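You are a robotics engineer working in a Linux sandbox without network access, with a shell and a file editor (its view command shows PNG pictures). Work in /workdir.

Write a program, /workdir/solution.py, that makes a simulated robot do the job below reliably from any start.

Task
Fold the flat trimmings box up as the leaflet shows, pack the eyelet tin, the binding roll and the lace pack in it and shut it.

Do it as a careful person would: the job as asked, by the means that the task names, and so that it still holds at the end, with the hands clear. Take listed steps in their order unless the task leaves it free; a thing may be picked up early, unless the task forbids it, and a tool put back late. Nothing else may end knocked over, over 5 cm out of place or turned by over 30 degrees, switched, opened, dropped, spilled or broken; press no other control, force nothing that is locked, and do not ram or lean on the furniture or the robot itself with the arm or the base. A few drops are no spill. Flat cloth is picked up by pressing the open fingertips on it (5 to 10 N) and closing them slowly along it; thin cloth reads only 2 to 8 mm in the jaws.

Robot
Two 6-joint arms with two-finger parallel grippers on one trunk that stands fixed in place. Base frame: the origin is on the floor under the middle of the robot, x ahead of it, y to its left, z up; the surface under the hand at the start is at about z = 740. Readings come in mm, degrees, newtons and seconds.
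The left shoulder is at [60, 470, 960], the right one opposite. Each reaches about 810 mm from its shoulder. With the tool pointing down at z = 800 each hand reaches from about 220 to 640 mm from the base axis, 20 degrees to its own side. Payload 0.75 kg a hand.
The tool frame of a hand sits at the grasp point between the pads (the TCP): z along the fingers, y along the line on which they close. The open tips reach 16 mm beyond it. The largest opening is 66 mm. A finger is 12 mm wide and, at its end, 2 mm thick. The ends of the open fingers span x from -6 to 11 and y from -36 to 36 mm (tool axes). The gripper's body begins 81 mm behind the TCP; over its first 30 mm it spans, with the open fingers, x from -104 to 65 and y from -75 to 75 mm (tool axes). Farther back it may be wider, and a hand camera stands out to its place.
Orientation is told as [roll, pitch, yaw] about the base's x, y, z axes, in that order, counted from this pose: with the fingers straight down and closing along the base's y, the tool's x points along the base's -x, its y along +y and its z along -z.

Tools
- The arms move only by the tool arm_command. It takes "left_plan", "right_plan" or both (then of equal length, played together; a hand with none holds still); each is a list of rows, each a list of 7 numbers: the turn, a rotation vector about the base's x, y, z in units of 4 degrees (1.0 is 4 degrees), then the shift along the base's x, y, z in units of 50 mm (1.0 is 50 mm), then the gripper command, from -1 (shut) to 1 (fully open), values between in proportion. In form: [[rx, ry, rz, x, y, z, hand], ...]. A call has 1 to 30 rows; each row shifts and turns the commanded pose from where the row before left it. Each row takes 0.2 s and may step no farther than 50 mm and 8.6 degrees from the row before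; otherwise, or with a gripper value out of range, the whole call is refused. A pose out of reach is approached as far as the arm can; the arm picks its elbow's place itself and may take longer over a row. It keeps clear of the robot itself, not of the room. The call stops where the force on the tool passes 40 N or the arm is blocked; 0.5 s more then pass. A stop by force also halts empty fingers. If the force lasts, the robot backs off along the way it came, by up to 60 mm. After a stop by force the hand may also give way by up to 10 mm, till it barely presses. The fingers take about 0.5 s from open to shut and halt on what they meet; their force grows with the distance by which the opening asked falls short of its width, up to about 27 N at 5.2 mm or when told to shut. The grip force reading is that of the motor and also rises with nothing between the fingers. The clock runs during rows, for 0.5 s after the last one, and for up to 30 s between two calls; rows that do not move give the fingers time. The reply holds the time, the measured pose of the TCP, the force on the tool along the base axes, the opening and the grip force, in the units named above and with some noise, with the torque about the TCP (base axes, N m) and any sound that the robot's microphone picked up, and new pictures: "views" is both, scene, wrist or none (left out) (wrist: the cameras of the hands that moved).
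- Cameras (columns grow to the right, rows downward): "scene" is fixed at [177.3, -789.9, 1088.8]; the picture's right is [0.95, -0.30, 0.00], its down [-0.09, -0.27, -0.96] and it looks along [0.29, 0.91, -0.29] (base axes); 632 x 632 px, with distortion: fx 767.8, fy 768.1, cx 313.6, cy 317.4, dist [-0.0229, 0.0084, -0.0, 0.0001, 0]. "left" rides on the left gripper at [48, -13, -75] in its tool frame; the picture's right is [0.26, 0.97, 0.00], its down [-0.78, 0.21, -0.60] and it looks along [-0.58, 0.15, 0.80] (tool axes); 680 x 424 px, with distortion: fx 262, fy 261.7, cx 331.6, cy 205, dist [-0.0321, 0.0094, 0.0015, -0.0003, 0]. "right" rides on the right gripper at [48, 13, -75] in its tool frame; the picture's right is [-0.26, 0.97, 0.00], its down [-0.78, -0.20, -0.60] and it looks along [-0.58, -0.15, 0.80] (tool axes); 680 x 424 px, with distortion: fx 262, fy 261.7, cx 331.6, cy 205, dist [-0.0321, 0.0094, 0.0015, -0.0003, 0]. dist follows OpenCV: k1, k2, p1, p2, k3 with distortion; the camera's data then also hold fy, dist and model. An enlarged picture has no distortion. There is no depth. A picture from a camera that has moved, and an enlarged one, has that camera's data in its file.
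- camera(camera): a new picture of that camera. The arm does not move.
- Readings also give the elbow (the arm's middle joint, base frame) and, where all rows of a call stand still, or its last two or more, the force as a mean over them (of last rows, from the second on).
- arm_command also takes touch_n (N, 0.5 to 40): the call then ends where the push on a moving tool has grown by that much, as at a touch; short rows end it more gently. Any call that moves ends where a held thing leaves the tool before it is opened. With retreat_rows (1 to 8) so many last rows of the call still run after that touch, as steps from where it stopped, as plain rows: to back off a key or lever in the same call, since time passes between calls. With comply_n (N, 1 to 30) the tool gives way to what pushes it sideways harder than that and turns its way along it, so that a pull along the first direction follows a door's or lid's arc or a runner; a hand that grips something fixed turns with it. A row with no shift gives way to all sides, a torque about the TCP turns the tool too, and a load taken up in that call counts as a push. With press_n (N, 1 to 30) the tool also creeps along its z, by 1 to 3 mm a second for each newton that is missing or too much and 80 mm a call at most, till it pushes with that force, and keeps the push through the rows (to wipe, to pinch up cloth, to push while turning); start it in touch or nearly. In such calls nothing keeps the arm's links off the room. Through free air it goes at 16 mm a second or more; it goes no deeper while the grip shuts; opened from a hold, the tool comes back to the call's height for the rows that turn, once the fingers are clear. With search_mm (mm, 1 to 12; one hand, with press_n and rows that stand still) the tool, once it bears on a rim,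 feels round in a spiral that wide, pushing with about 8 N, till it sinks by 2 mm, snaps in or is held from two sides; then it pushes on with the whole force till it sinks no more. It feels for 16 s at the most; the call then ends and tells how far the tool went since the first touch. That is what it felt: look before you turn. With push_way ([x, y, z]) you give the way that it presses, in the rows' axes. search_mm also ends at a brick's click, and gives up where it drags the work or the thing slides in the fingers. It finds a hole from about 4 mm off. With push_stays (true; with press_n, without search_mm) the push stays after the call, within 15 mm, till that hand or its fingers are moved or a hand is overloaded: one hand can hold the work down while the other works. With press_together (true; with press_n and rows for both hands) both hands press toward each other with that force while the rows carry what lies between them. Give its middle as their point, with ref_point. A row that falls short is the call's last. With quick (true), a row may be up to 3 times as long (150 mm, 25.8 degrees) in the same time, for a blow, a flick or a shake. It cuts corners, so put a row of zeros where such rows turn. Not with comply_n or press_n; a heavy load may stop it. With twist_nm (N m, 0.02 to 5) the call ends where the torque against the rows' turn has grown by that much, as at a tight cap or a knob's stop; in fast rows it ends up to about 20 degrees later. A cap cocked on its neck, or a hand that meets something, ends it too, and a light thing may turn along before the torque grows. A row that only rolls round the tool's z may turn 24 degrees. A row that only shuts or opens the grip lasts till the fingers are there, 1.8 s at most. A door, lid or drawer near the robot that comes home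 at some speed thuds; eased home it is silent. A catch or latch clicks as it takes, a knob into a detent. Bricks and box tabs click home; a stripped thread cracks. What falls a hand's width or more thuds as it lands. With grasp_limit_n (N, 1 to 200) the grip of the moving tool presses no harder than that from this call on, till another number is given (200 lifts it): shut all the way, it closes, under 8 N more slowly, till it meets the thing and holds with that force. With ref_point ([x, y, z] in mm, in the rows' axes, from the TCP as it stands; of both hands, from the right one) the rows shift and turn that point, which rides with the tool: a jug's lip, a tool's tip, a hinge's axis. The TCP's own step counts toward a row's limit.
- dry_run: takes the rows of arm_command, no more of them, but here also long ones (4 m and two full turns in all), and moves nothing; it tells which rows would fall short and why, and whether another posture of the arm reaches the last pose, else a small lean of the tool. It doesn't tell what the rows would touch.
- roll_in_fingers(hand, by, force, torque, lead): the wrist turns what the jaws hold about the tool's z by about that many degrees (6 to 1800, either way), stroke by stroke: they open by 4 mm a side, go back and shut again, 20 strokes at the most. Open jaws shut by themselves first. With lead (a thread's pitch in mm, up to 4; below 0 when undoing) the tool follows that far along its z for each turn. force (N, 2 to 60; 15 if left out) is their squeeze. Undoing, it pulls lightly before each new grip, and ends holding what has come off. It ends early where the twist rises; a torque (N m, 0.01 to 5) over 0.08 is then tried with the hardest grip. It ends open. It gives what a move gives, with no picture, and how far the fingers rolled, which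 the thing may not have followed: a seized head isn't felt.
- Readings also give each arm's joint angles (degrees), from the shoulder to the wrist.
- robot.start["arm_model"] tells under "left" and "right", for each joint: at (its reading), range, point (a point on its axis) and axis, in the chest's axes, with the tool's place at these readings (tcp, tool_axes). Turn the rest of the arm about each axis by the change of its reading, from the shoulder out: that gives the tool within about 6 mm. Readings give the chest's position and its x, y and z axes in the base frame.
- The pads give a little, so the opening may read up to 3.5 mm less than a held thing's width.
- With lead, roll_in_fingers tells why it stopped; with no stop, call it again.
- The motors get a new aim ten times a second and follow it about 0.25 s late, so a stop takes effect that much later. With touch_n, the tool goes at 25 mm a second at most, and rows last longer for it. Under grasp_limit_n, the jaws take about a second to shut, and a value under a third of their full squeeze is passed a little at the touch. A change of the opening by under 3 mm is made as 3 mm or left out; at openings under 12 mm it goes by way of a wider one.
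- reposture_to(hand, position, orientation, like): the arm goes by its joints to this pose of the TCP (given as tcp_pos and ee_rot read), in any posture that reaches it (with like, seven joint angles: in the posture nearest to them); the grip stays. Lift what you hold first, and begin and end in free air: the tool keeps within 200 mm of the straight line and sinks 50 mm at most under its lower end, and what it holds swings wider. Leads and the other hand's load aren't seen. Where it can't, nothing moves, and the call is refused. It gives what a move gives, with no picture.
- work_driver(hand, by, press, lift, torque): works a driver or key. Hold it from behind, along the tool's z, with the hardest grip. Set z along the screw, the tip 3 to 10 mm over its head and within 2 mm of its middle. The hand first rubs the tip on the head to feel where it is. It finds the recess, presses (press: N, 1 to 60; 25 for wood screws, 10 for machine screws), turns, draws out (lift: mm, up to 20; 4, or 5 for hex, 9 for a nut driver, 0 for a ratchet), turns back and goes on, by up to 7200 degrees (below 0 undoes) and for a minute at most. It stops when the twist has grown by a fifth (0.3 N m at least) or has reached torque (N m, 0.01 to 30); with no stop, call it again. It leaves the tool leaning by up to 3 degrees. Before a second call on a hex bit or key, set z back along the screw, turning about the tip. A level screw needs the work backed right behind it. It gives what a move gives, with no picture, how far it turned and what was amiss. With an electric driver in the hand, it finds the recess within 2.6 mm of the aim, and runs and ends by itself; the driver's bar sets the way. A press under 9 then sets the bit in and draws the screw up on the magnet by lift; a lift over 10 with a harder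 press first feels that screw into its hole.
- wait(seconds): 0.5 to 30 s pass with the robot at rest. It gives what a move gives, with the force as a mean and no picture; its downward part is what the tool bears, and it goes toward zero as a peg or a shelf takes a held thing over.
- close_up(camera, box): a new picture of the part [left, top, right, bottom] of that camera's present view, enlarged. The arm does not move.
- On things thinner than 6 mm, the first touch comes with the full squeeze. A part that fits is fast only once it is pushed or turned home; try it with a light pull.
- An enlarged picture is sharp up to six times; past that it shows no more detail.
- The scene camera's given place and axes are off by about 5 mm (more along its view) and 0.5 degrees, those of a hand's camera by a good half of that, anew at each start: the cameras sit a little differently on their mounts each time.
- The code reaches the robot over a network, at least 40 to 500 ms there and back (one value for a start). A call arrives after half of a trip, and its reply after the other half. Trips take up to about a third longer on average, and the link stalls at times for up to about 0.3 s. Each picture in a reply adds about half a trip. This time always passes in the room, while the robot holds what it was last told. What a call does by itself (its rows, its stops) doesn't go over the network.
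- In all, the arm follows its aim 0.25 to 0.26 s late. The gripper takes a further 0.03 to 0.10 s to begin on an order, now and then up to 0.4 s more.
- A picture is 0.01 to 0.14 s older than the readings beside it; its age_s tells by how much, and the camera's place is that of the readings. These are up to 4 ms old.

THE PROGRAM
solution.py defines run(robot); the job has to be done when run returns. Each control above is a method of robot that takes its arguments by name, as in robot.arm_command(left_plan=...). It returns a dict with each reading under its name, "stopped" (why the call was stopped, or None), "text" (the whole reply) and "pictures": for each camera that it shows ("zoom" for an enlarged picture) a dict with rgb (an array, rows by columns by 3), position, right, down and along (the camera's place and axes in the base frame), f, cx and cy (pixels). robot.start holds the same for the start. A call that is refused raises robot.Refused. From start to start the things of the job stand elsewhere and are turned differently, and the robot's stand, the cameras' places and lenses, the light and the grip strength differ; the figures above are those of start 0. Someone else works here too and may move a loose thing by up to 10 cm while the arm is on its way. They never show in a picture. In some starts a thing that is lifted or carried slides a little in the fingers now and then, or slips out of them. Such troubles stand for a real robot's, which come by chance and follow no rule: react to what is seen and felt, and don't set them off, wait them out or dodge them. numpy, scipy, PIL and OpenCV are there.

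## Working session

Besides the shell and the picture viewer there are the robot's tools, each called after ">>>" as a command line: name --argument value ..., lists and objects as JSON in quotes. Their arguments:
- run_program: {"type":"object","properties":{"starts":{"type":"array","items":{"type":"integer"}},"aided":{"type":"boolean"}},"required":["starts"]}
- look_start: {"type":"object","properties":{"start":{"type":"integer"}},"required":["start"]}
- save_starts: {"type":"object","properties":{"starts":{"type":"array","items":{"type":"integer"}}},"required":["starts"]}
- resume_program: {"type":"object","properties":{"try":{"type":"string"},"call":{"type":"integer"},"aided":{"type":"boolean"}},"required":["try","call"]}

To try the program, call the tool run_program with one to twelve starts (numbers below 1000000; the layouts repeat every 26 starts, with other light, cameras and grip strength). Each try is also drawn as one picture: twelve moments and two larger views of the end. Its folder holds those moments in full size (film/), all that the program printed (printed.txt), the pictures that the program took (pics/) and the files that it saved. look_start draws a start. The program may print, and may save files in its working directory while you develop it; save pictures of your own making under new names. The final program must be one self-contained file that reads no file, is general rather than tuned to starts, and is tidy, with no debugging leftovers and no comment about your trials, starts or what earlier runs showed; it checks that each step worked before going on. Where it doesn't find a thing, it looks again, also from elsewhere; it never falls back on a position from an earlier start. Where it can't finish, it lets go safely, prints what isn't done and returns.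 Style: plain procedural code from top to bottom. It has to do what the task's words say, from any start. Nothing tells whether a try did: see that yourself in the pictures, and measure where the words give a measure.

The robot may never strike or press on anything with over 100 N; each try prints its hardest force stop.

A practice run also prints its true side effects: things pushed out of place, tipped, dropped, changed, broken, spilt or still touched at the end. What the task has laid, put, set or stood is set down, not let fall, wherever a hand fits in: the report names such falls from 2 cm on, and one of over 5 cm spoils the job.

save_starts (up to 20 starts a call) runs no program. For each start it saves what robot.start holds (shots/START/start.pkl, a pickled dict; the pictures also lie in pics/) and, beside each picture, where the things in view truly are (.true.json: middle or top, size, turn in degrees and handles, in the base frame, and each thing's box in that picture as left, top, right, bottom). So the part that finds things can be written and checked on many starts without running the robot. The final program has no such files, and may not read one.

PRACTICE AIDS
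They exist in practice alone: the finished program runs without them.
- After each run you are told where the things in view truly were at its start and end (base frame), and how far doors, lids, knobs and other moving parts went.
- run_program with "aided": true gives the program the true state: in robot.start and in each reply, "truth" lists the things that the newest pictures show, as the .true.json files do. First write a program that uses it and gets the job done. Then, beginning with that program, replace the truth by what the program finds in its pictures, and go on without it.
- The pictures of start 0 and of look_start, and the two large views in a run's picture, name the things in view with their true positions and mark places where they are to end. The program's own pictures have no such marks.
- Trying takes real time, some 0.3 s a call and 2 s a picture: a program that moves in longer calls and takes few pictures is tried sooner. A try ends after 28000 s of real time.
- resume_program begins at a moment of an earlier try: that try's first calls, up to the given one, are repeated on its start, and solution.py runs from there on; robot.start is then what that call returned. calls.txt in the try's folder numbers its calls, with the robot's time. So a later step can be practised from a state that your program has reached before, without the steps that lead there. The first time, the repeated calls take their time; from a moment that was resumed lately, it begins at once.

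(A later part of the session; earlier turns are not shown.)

```bash
cd /workdir/runs/087_start15; ls -la --time-style=full-iso . | head -20; head -5 calls.txt; tail -3 calls.txt; cat printed.txt; ls pics | wc -l; du -sh .; df -h /workdir | tail -1
```

```text
total 64540
drwxr-xr-x  4 agent agent    4096 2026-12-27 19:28:58.030648547 +0000 .
drwxr-xr-x 94 agent agent    4096 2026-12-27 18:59:21.926728310 +0000 ..
-rw-r--r--  1 agent agent   15550 1970-01-01 00:00:00.000000000 +0000 calls.txt
drwxr-xr-x  2 agent agent    4096 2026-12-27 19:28:57.950648551 +0000 film
-rw-r--r--  1 agent agent 1050309 1970-01-01 00:00:00.000000000 +0000 film.png
-rw-r--r--  1 agent agent    6725 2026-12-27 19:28:21.738335774 +0000 log.txt
drwxr-xr-x  2 agent agent   12288 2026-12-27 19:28:20.529657272 +0000 pics
-rw-r--r--  1 agent agent     108 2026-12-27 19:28:21.738335774 +0000 printed.txt
-rw-r--r--  1 agent agent   85188 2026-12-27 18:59:21.930728310 +0000 solution.py
-rw-r--r--  1 agent agent   14669 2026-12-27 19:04:19.296411391 +0000 state109.pkl
-rw-r--r--  1 agent agent   14754 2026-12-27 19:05:55.072974617 +0000 state145.pkl
-rw-r--r--  1 agent agent   14752 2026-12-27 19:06:46.645569667 +0000 state165.pkl
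-rw-r--r--  1 agent agent   14757 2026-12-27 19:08:24.152555075 +0000 state202.pkl
-rw-r--r--  1 agent agent   14791 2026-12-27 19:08:54.113678347 +0000 state216.pkl
-rw-r--r--  1 agent agent   14790 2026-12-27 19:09:47.227085641 +0000 state231.pkl
-rw-r--r--  1 agent agent   14773 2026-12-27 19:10:53.118248040 +0000 state256.pkl
-rw-r--r--  1 agent agent   14772 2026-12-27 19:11:58.261326850 +0000 state284.pkl
-rw-r--r--  1 agent agent   14806 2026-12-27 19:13:16.805722010 +0000 state312.pkl
-rw-r--r--  1 agent agent   14804 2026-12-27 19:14:34.780337453 +0000 state341.pkl
1 1.0 s reposture_to
2 2.0 s reposture_to
3 5.1 s arm_command
4 8.3 s arm_command
5 8.6 s camera
662 1281.1 s close_up
663 1281.5 s close_up
664 1281.9 s close_up
Stopped: could not lock the front wall. Not done: the front wall, the lid and back wall, packing, shutting.
200
104M	.
/dev/vda        252G  2.6G   79G   4% /
```

View /workdir/runs/087_start15/film.png

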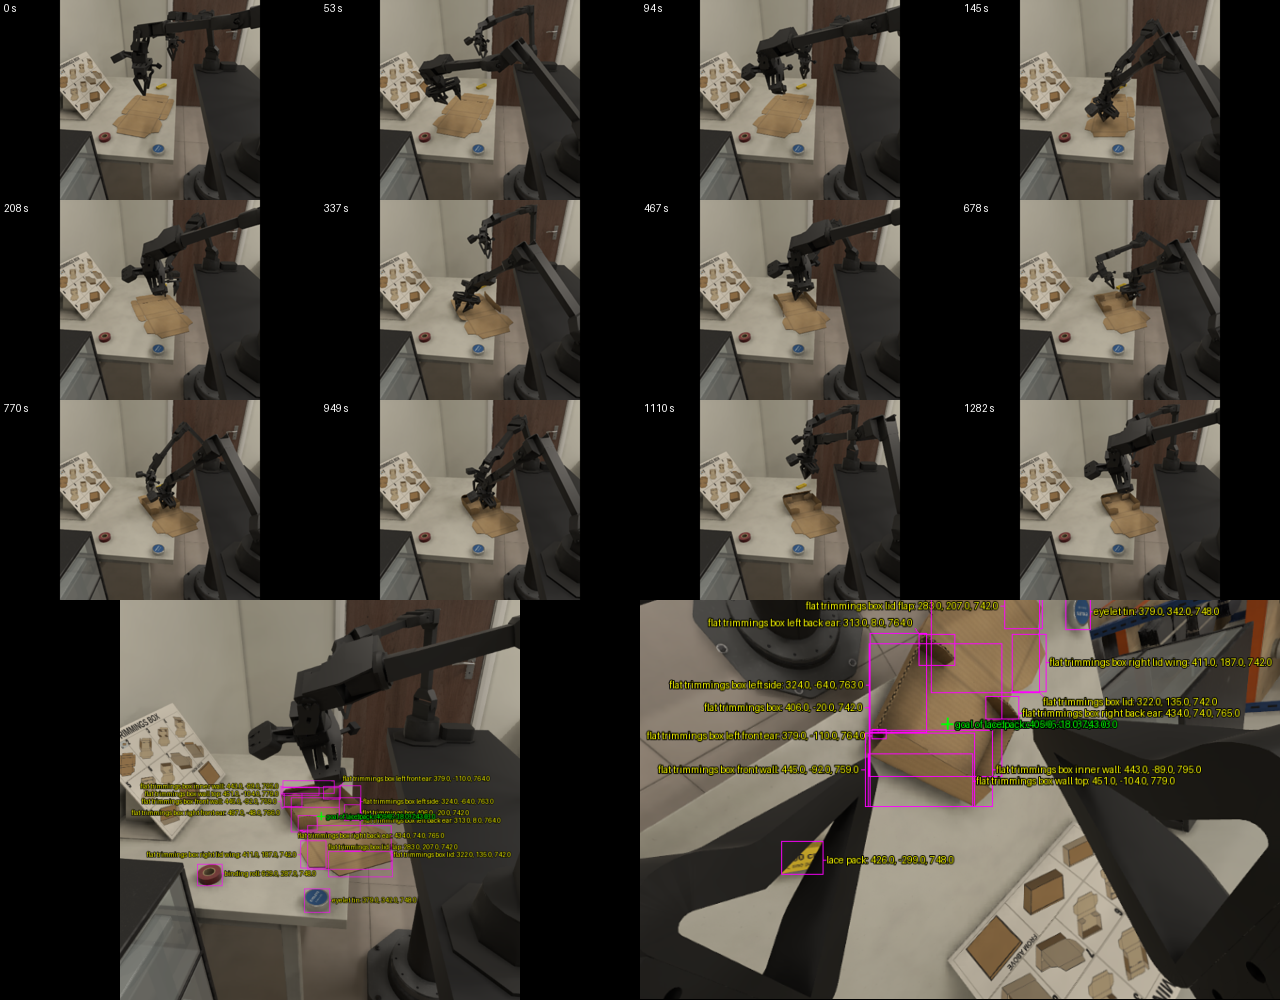

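```bash
cd /workdir/runs/087_start15; python3 - <<'E'
import os,glob,re,numpy as np
calls=[l.split() for l in open('calls.txt')]
T={int(c[0]):float(c[1]) for c in calls}; K={int(c[0]):c[3] for c in calls}
st=sorted((int(re.findall(r'\d+',f)[0]),os.path.getmtime(f)) for f in glob.glob('state*.pkl'))
st=[(0,os.path.getmtime('solution.py'))]+st; T[0]=0
A=[];b=[]
for (a,ta),(c,tc) in zip(st,st[1:]):
    p=sum(K[i] in('camera','close_up') for i in range(a+1,c+1))
    print(a,c,'sim',round(T[c]-T[a]),'pics',p,'real',round(tc-ta)); A.append([c-a,T[c]-T[a],p]); b.append(tc-ta)
print(np.linalg.lstsq(np.array(A),np.array(b),rcond=None)[0])
E
sed -n 216,231p calls.txt; sed -n 376,415p calls.txt
```

```text
0 45 sim 116 pics 19 real 123
45 71 sim 48 pics 6 real 74
71 91 sim 35 pics 3 real 50
91 109 sim 42 pics 3 real 50
109 145 sim 67 pics 3 real 96
145 165 sim 41 pics 3 real 52
165 202 sim 67 pics 3 real 98
202 216 sim 23 pics 6 real 30
216 231 sim 36 pics 3 real 53
231 256 sim 47 pics 3 real 66
256 284 sim 59 pics 3 real 65
284 312 sim 55 pics 3 real 79
312 341 sim 55 pics 3 real 78
341 356 sim 25 pics 6 real 30
356 376 sim 40 pics 3 real 49
376 415 sim 70 pics 3 real 101
415 452 sim 69 pics 3 real 100
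452 492 sim 74 pics 3 real 108
492 531 sim 73 pics 3 real 107
531 570 sim 73 pics 3 real 104
570 586 sim 23 pics 6 real 32
586 625 sim 72 pics 3 real 96
625 664 sim 72 pics 3 real 100
[ 1.62354555  0.58415235 -0.90421123]
216 438.6 s close_up
217 443.1 s arm_command
218 445.7 s arm_command
219 449.4 s arm_command
220 451.1 s arm_command
221 452.5 s arm_command
222 453.5 s arm_command
223 454.4 s arm_command
224 458.2 s wait
225 463.6 s arm_command
226 467.2 s arm_command
227 469.7 s arm_command
228 473.6 s arm_command
229 473.8 s close_up
230 474.2 s close_up
231 474.6 s close_up
376 755.8 s close_up
377 761.7 s arm_command
378 764.2 s arm_command
379 767.6 s arm_command
380 768.9 s arm_command
381 770.1 s arm_command
382 771.5 s arm_command
383 773.1 s arm_command
384 774.7 s arm_command
385 776.0 s arm_command
386 777.5 s arm_command
387 779.1 s arm_command
388 780.2 s arm_command
389 781.3 s arm_command
390 782.7 s arm_command
391 784.0 s arm_command
392 785.1 s arm_command
393 786.3 s arm_command
394 787.4 s arm_command
395 788.6 s arm_command
396 789.7 s arm_command
397 791.4 s arm_command
398 792.6 s arm_command
399 793.8 s arm_command
400 794.7 s arm_command
401 795.6 s arm_command
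402 798.0 s arm_command
403 800.4 s arm_command
404 802.8 s arm_command
405 804.9 s arm_command
406 806.9 s arm_command
407 809.0 s arm_command
408 811.1 s arm_command
409 813.6 s arm_command
410 817.8 s arm_command
411 820.1 s arm_command
412 824.9 s arm_command
413 825.2 s close_up
414 825.6 s close_up
415 826.0 s close_up
```

```bash
cd /workdir/runs; for d in 084_start* 085* 086*; do echo $d $(stat -c %y $d/solution.py | cut -c12-19) $(ls -tr $d/pics/*.png | sed -n '4p;$p' | xargs stat -c %y | cut -c12-19) $(tail -1 $d/calls.txt); done; cat ../dev/lib5.py | sed -n 1,400p | grep -n "def " ; cat ../dev/e4[0-5].py
```

```text
084_start11 17:49:08 00:00:00 00:00:00 63 129.7 s camera
084_start14 17:48:40 00:00:00 00:00:00 63 123.1 s camera
084_start15 17:48:40 00:00:00 00:00:00 63 128.7 s camera
084_start2 17:49:08 00:00:00 00:00:00 63 130.3 s camera
084_start3 17:48:38 00:00:00 00:00:00 63 140.6 s camera
084_start8 17:48:40 00:00:00 00:00:00 63 117.5 s camera
085_start15 17:52:44 00:00:00 00:00:00 364 616.1 s close_up
086_start15 18:07:31 00:00:00 00:00:00 686 1145.4 s close_up
13:def sin(a): return np.sin(np.radians(a))
14:def cos(a): return np.cos(np.radians(a))
15:def unit(v): return np.asarray(v, float) / norm(v)
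16:def azim(d): return np.degrees(np.arctan2(d[1], d[0]))
17:def rv(R): return np.degrees(cv2.Rodrigues(R)[0][:, 0])
18:def rm(v): return cv2.Rodrigues(np.radians(np.array(v, float)))[0]
19:def rx(a): return rm([a, 0, 0])
20:def ry(a): return rm([0, a, 0])
21:def rz(a): return rm([0, 0, a])
22:def shoulder(h): return np.array([60, 470 * SIDE[h], 960.])
23:def fk(h, q):
26:def ik(h, p, R):
34:def read_q(h, r=None):
37:def pose(h, r=None):
39:def q_for(h, p, R): return ik(h, np.array(p, float) - R @ TIP, R) - S.off[h]
40:def margin(h, p, R):
44:def arm(h, q):
51:def stiffness(h):
53:def call(name, **kw):
58:def save(): pickle.dump({k: v for k, v in vars(S).items() if k[0] != '_' and k not in ('robot', 'r')}, open('state%d.pkl' % S.n, 'wb'))
59:def init(robot, state=None):
68:def go(paths, step=25, rest=0, turn=6, views='none', **kw):
111:def move(h, *path, **kw): return go({h: path}, **kw)
112:def settle(h, n=2, tol=1.2):
116:def W(u, v, z=0): return S.B[1] @ [u, v, z] + [S.B[0][0], S.B[0][1], 740]
117:def Lc(p): return S.B[1].T @ (p - [S.B[0][0], S.B[0][1], 740])
118:def D(u, v, z=0): return S.B[1] @ [u, v, z]
119:def toward(h, p, tilt=None, daz=0, roll=0):
122:def hand(e, lean, t, along=0, flip=1):
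127:def home(h): return np.array([380, 330 * SIDE[h], 930.])
128:def travel(h, p, R, g=None, z=870):
130:    def fit(p, R):
154:def park(h):
156:def hold(h, u, v, tilt=None, daz=0, roll=0, F=18, z=2.9):
159:def unhold(*hs, up=25):
161:def drag(C, yaw, pts, F=13):
164:    def at(h, t): return c0 + (c1 - c0) * t + rz((yaw - y0) * t) @ (p0[h] - c0)
174:def finger(h, e):
177:def mid(c, R, e, gap): return c - R[:, 1] * np.sign(R[:, 1] @ e) * gap / 2
179:def log(*a): print(*a, file=open('log.txt', 'a'))
180:def truebox():
185:def angle(name): return ([t['now'] for t in S.truth if t['name'][19:] == name] + [0])[0]
186:def look(): call('camera', camera='scene'); truebox(); save()
187:def wait(s): call('wait', seconds=s); save()
188:def sh(tag, h=None, see=True):
198:def balls(h, p, R, gap):
206:def apart(A, B): return (norm(A[:, None, :3] - B[:, :3], axis=2) - A[:, None, 3] - B[:, 3]).min()
207:def clear(): return round(apart(*[balls(h, *pose(h), S.r[h + '_finger_gap']) for h in SIDE]))
209:def squeeze(h, O, e, t, w, along=0, flip=1, top=-24, N=20, limit=8, a=13, see=False):
211:    def about(c, lean, g, shut=None):
226:def pinch_fold(h, O, e, t, w, along=0, flip=1, top=-8, N=20, a=1, limit=9, far=-44, strokes=3):
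228:    def about(c, lean, g, shut=None):
245:def crank(h, at, angles, push=1.0, slope=0.02, most=9):
257:def sweeper(O, e, R, gap, along, radii):
258:    def at(a):
262:def glide(h, p, R=None, step=6, gain=0.6):
268:def scoop(h, O, e, R, w, gap, along):
269:    def c(r, z): return mid(O + r * e + (z + 6 * sin(along)) * UP, R, e, gap)
271:def room(h, p, R, gap=0):
275:def choose(h, poses, options, enough=4):
278:def fold_side(h, s, spot, top=146):
292:def sname(s, what): return ('left ' if s * S.m < 0 else 'right ') + what
293:def grab(h, s, v, F=0, leans=(0, 10, 20, 25, 30, 35, 40)):
298:def let_go(h): move(h, (pose(h)[0], None, None, ZERO), (None, None, 26), (), (pose(h)[0] + 50 * UP,), step=12)
299:def fold_ear(h, s, end, top=138):
302:    def at(a, R):
310:def carry(h, C, yaw):
314:def follow(h, path, axes, most=6, gain=0.7):
322:def fold_panel(h, O, e, t, w, top, spot, name):
347:def grab_front(h):
351:def release(h): move(h, (pose(h)[0], None, None, ZERO), (None, None, 32), (), (pose(h)[0] + 50 * UP,), step=12)
352:def press_front(F=20):
355:def lidpoint(b, l, r, out=0):
358:def raise_back():
361:    def at(b,lean,s,a,f): return lidpoint(b,min(b,8),128.1)+14*d(90-lean),hand(e,lean,D(s,0),a,f)
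367:    def at(b,s,a,f):
374:def shut():
378:    def at(k,s,a,f,gap=65):
387:def corner(k,s=1,a=20,f=-1,gap=65):
392:def flap_at(l,f,r,R):
def follow(h, path, most=6, gain=0.6):
    F = ZERO
    for p, R, g, push, tag in path:
        move(h, (p, R, g, F + push), step=5, turn=4)
        if S.r['stopped'] and 'held thing' in S.r['stopped']: move(h, (p, R, g, F + push), step=5, turn=4)
        if S.r['stopped']: return False
        F = F + gain * stiffness(h) @ (p - pose(h)[0]); F = F * min(1, most / norm(F))
        if S.verbose: sh((tag, (S.B[1].T @ F).round(1)), h)
    return True
def run(robot):
    init(robot,'/workdir/runs/056_start15/state288.pkl'); truebox()
    h='right'; e=D(0,-1); t=D(-1,0); S.verbose=1
    key=np.array([(68,52,6,29,38,30,0,1),(84,50,8,28,35,44,0,1),(88,56,8,20,40,38,1,0),(89,75,8,12,40,28,5,0),(90,97,10,11,40,26,9,0),(90,97,40,14,30,23,6,0),(90,97,65,19,12,17,2,0),(90,95,85,24,0,10,0,0)],float)
    def at(k,along=25,flip=1):
        f,c,i,r,lean,gap,F,closed=[np.interp(k,range(len(key)),x) for x in key.T]
        d=lambda a: cos(a)*e+sin(a)*UP
        B=W(0,-69,1.45)+43.1*d(f)+6.7*d(f+c)+r*d(f+c+i)-1.45*d(f+c+i+90)+2*e*closed+2.5*UP*min(1,(270-f-c-i)/60)
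        R=hand(e,lean,t,along,flip)
        return mid(B,R,-e,gap),R,gap,-F*UP,(round(f),round(c),round(i))
    if follow(h,[at(k) for k in [0.5,1,1.5,2,2.5,3,3.5,4,4,4.5,5,5.5,6,6.5,7]],5):
        move(h,(W(0,-65.7,20),hand(e,0,t,25,1),0,ZERO),(),(),views='both'); sh('pinched',h)
        move(h,(None,None,30),()); sh('open',h); move(h,(pose(h)[0]+50*UP,),step=10,views='both'); sh('released',h)
def follow(h, path, axes, most=6, gain=0.7):
    F = ZERO; A = np.array(axes)
    for p, R, g, push, tag in path:
        move(h, (p, R, g, F + push), step=5, turn=4)
        if S.r['stopped']: return False
        F = F + gain * A.T @ np.linalg.solve(A @ np.linalg.inv(stiffness(h)) @ A.T, A @ (p - pose(h)[0])); F = F * min(1, most / norm(F))
        if S.verbose: sh((tag, (S.B[1].T @ F).round(1)), h)
    return True
def run(robot):
    init(robot,'/workdir/runs/056_start15/state288.pkl'); truebox()
    h='right'; e=D(0,-1); t=D(-1,0); S.verbose=1
    key=np.array([(80,34,5,28,38,30,0),(90,32,6,22,38,38,1),(90,45,8,14,38,38,3),(89,55,8,12,38,38,4),(80,48,5,12,38,38,2),(85,72,8,12,38,38,6),(88,97,12,12,38,38,9),(89,97,35,18,25,38,6),(89,97,52,26,10,40,4),(89,95,62,38,0,42,2)],float)
    def at(k,along=25,flip=1):
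        f,c,i,r,lean,gap,F=[np.interp(k,range(len(key)),x) for x in key.T]
        d=lambda a: cos(a)*e+sin(a)*UP; n=-d(f+c+i+90)
        B=W(0,-69,1.45)+43.1*d(f)+6.7*d(f+c)+r*d(f+c+i)+n*1.8+6*sin(along)*n[2]*UP
        R=hand(e,lean,t,along,flip)
        return mid(B,R,-e,gap),R,gap,-F*UP,(round(f),round(c),round(i))
    if follow(h,[at(k) for k in [1,1.5,2,3,4,5,5.5,6,6,6.5,7,7.5,8,8.5,9,9]],[e,UP],5):
        move(h,(W(0,-65.7,9),hand(e,0,t,25,1),42,ZERO)); sh('centred',h)
        move(h,(None,None,0),(),(),views='both'); sh('pinched',h)
        move(h,(None,None,0),(),grasp_limit_n=5); sh('light',h)
        move(h,(None,None,30),(),grasp_limit_n=200); sh('open',h); move(h,(pose(h)[0]+60*UP,),step=10,views='both'); sh('released',h)
def again(h,s,spot,top,along,flip):
    e = D(s, 0); t = D(0, s); O = W(91.5 * s, -34 if s<0 else 17)
    hold(OTHER[h], *spot, F=20, roll=90*SIDE[OTHER[h]]); R = hand(e, 25, t, along, flip)
    at = sweeper(O, e, R, 30, along, ([0, 30, 60, 130,160], [37, 36, 30, 27,30]))
    travel(h, at(60)[0]+35*UP, R, 30, z=830); move(h, at(60)[:2], step=8)
    f=crank(h, at, [75, 90, 105, 118, 130, 140])
    f=crank(h, at, [145,150,top,top,top],f,0.3,22); wait(4); sh(('top', round(f, 1)), h); S.verbose=0
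    move(h, *[at(a)[:2] + (None, ZERO) for a in (140, 110, 90, 75)], (at(75)[0] + 35 * UP,), step=8); look(); sh('rest', None, False)
def run(robot):
    init(robot,'/workdir/runs/058_start15/state152.pkl'); truebox(); park('left')
    again('left',1,(-10,-45),154,30,1); park('left')
    fold_ear('left',-1,1,148); look(); fold_ear('left',1,1,148); park('left'); unhold('right'); park('right'); look()
    for s in (1,-1):
        grab('left',s,35,6); sh('grabbed','left'); truebox()
        fold_ear('right',s,-1,148); park('right'); let_go('left'); look()
    park('left'); look(); sh('ears')
    log(squeeze('right',W(0,-112.1),D(0,-1),D(-1,0),47.9,20,1,-42,a=9)); look(); sh('sq')
def again(h,s,spot,top,along,flip):
    e = D(s, 0); t = D(0, s); O = W(91.5 * s, -34 if s<0 else 17)
    hold(OTHER[h], *spot, F=20, roll=90*SIDE[OTHER[h]]); R = hand(e, 25, t, along, flip)
    at = sweeper(O, e, R, 30, along, ([0, 30, 60, 130,160], [37, 36, 32, 31,31]))
    travel(h, at(60)[0]+35*UP, R, 30, z=830); move(h, at(60)[:2], step=8)
    f=crank(h, at, [75, 90, 105, 118, 130, 138])
    for F in np.arange(f+2,22,2):
        p,R,n=at(top); move(h,(p,R,None,F*n),()); d=finger(h,e)-O-(1.45+6*sin(along))*UP
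        a=np.degrees(np.arctan2(d[2],d@e)+1.45/np.hypot(d[2],d@e)); sh((F,a),h)
        if a>top: break
    wait(4)
    move(h, *[at(a)[:2] + (None, ZERO) for a in (140, 110, 90, 75)], (at(75)[0] + 35 * UP,), step=8); look(); sh('rest', None, False)
def run(robot):
    init(robot,'/workdir/runs/058_start15/state152.pkl'); truebox(); park('left')
    again('left',1,(-10,-45),156,30,1); park('left')
    fold_ear('left',-1,1,148); look(); fold_ear('left',1,1,148); park('left'); unhold('right'); park('right'); look()
    for s in (1,-1):
        grab('left',s,38,6,(25,20,30,15,10,0)); sh('grabbed','left'); truebox()
        fold_ear('right',s,-1,148); park('right'); let_go('left'); look()
    park('left'); look(); sh('ears')
    log(squeeze('right',W(0,-112.1),D(0,-1),D(-1,0),47.9,20,1,-42,a=9)); look(); sh('sq')
def run(robot):
    init(robot,'/workdir/runs/067_start15/state237.pkl'); truebox()
    carry('left',(405,-15),30); look(); sh('moved','left'); move('left',(None,None,None,-6*UP))
    fold_ear('right',1,-1,150); park('right'); let_go('left'); look()
    grab('left',-1,20,6,(15,10,0)); sh('grabbed','left'); truebox()
    fold_ear('right',-1,-1,150); park('right'); let_go('left'); look()
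    park('left'); look(); sh('ears')
    log(squeeze('right',W(0,-112.1),D(0,-1),D(-1,0),47.9,20,1,-42,a=9)); look(); sh('sq')
def run(robot):
    init(robot,'/workdir/runs/068_start15/state302.pkl'); truebox(); S.lost={'left','right'}
    park('right'); park('left'); look()
    grab('left',-1,35,6,(0,)); sh('grabbed','left'); truebox()
    fold_ear('right',-1,-1,150); park('right'); let_go('left'); look()
    park('left'); look(); sh('ears')
    log(squeeze('right',W(0,-112.1),D(0,-1),D(-1,0),47.9,20,1,-42,a=9)); look(); sh('sq')
```

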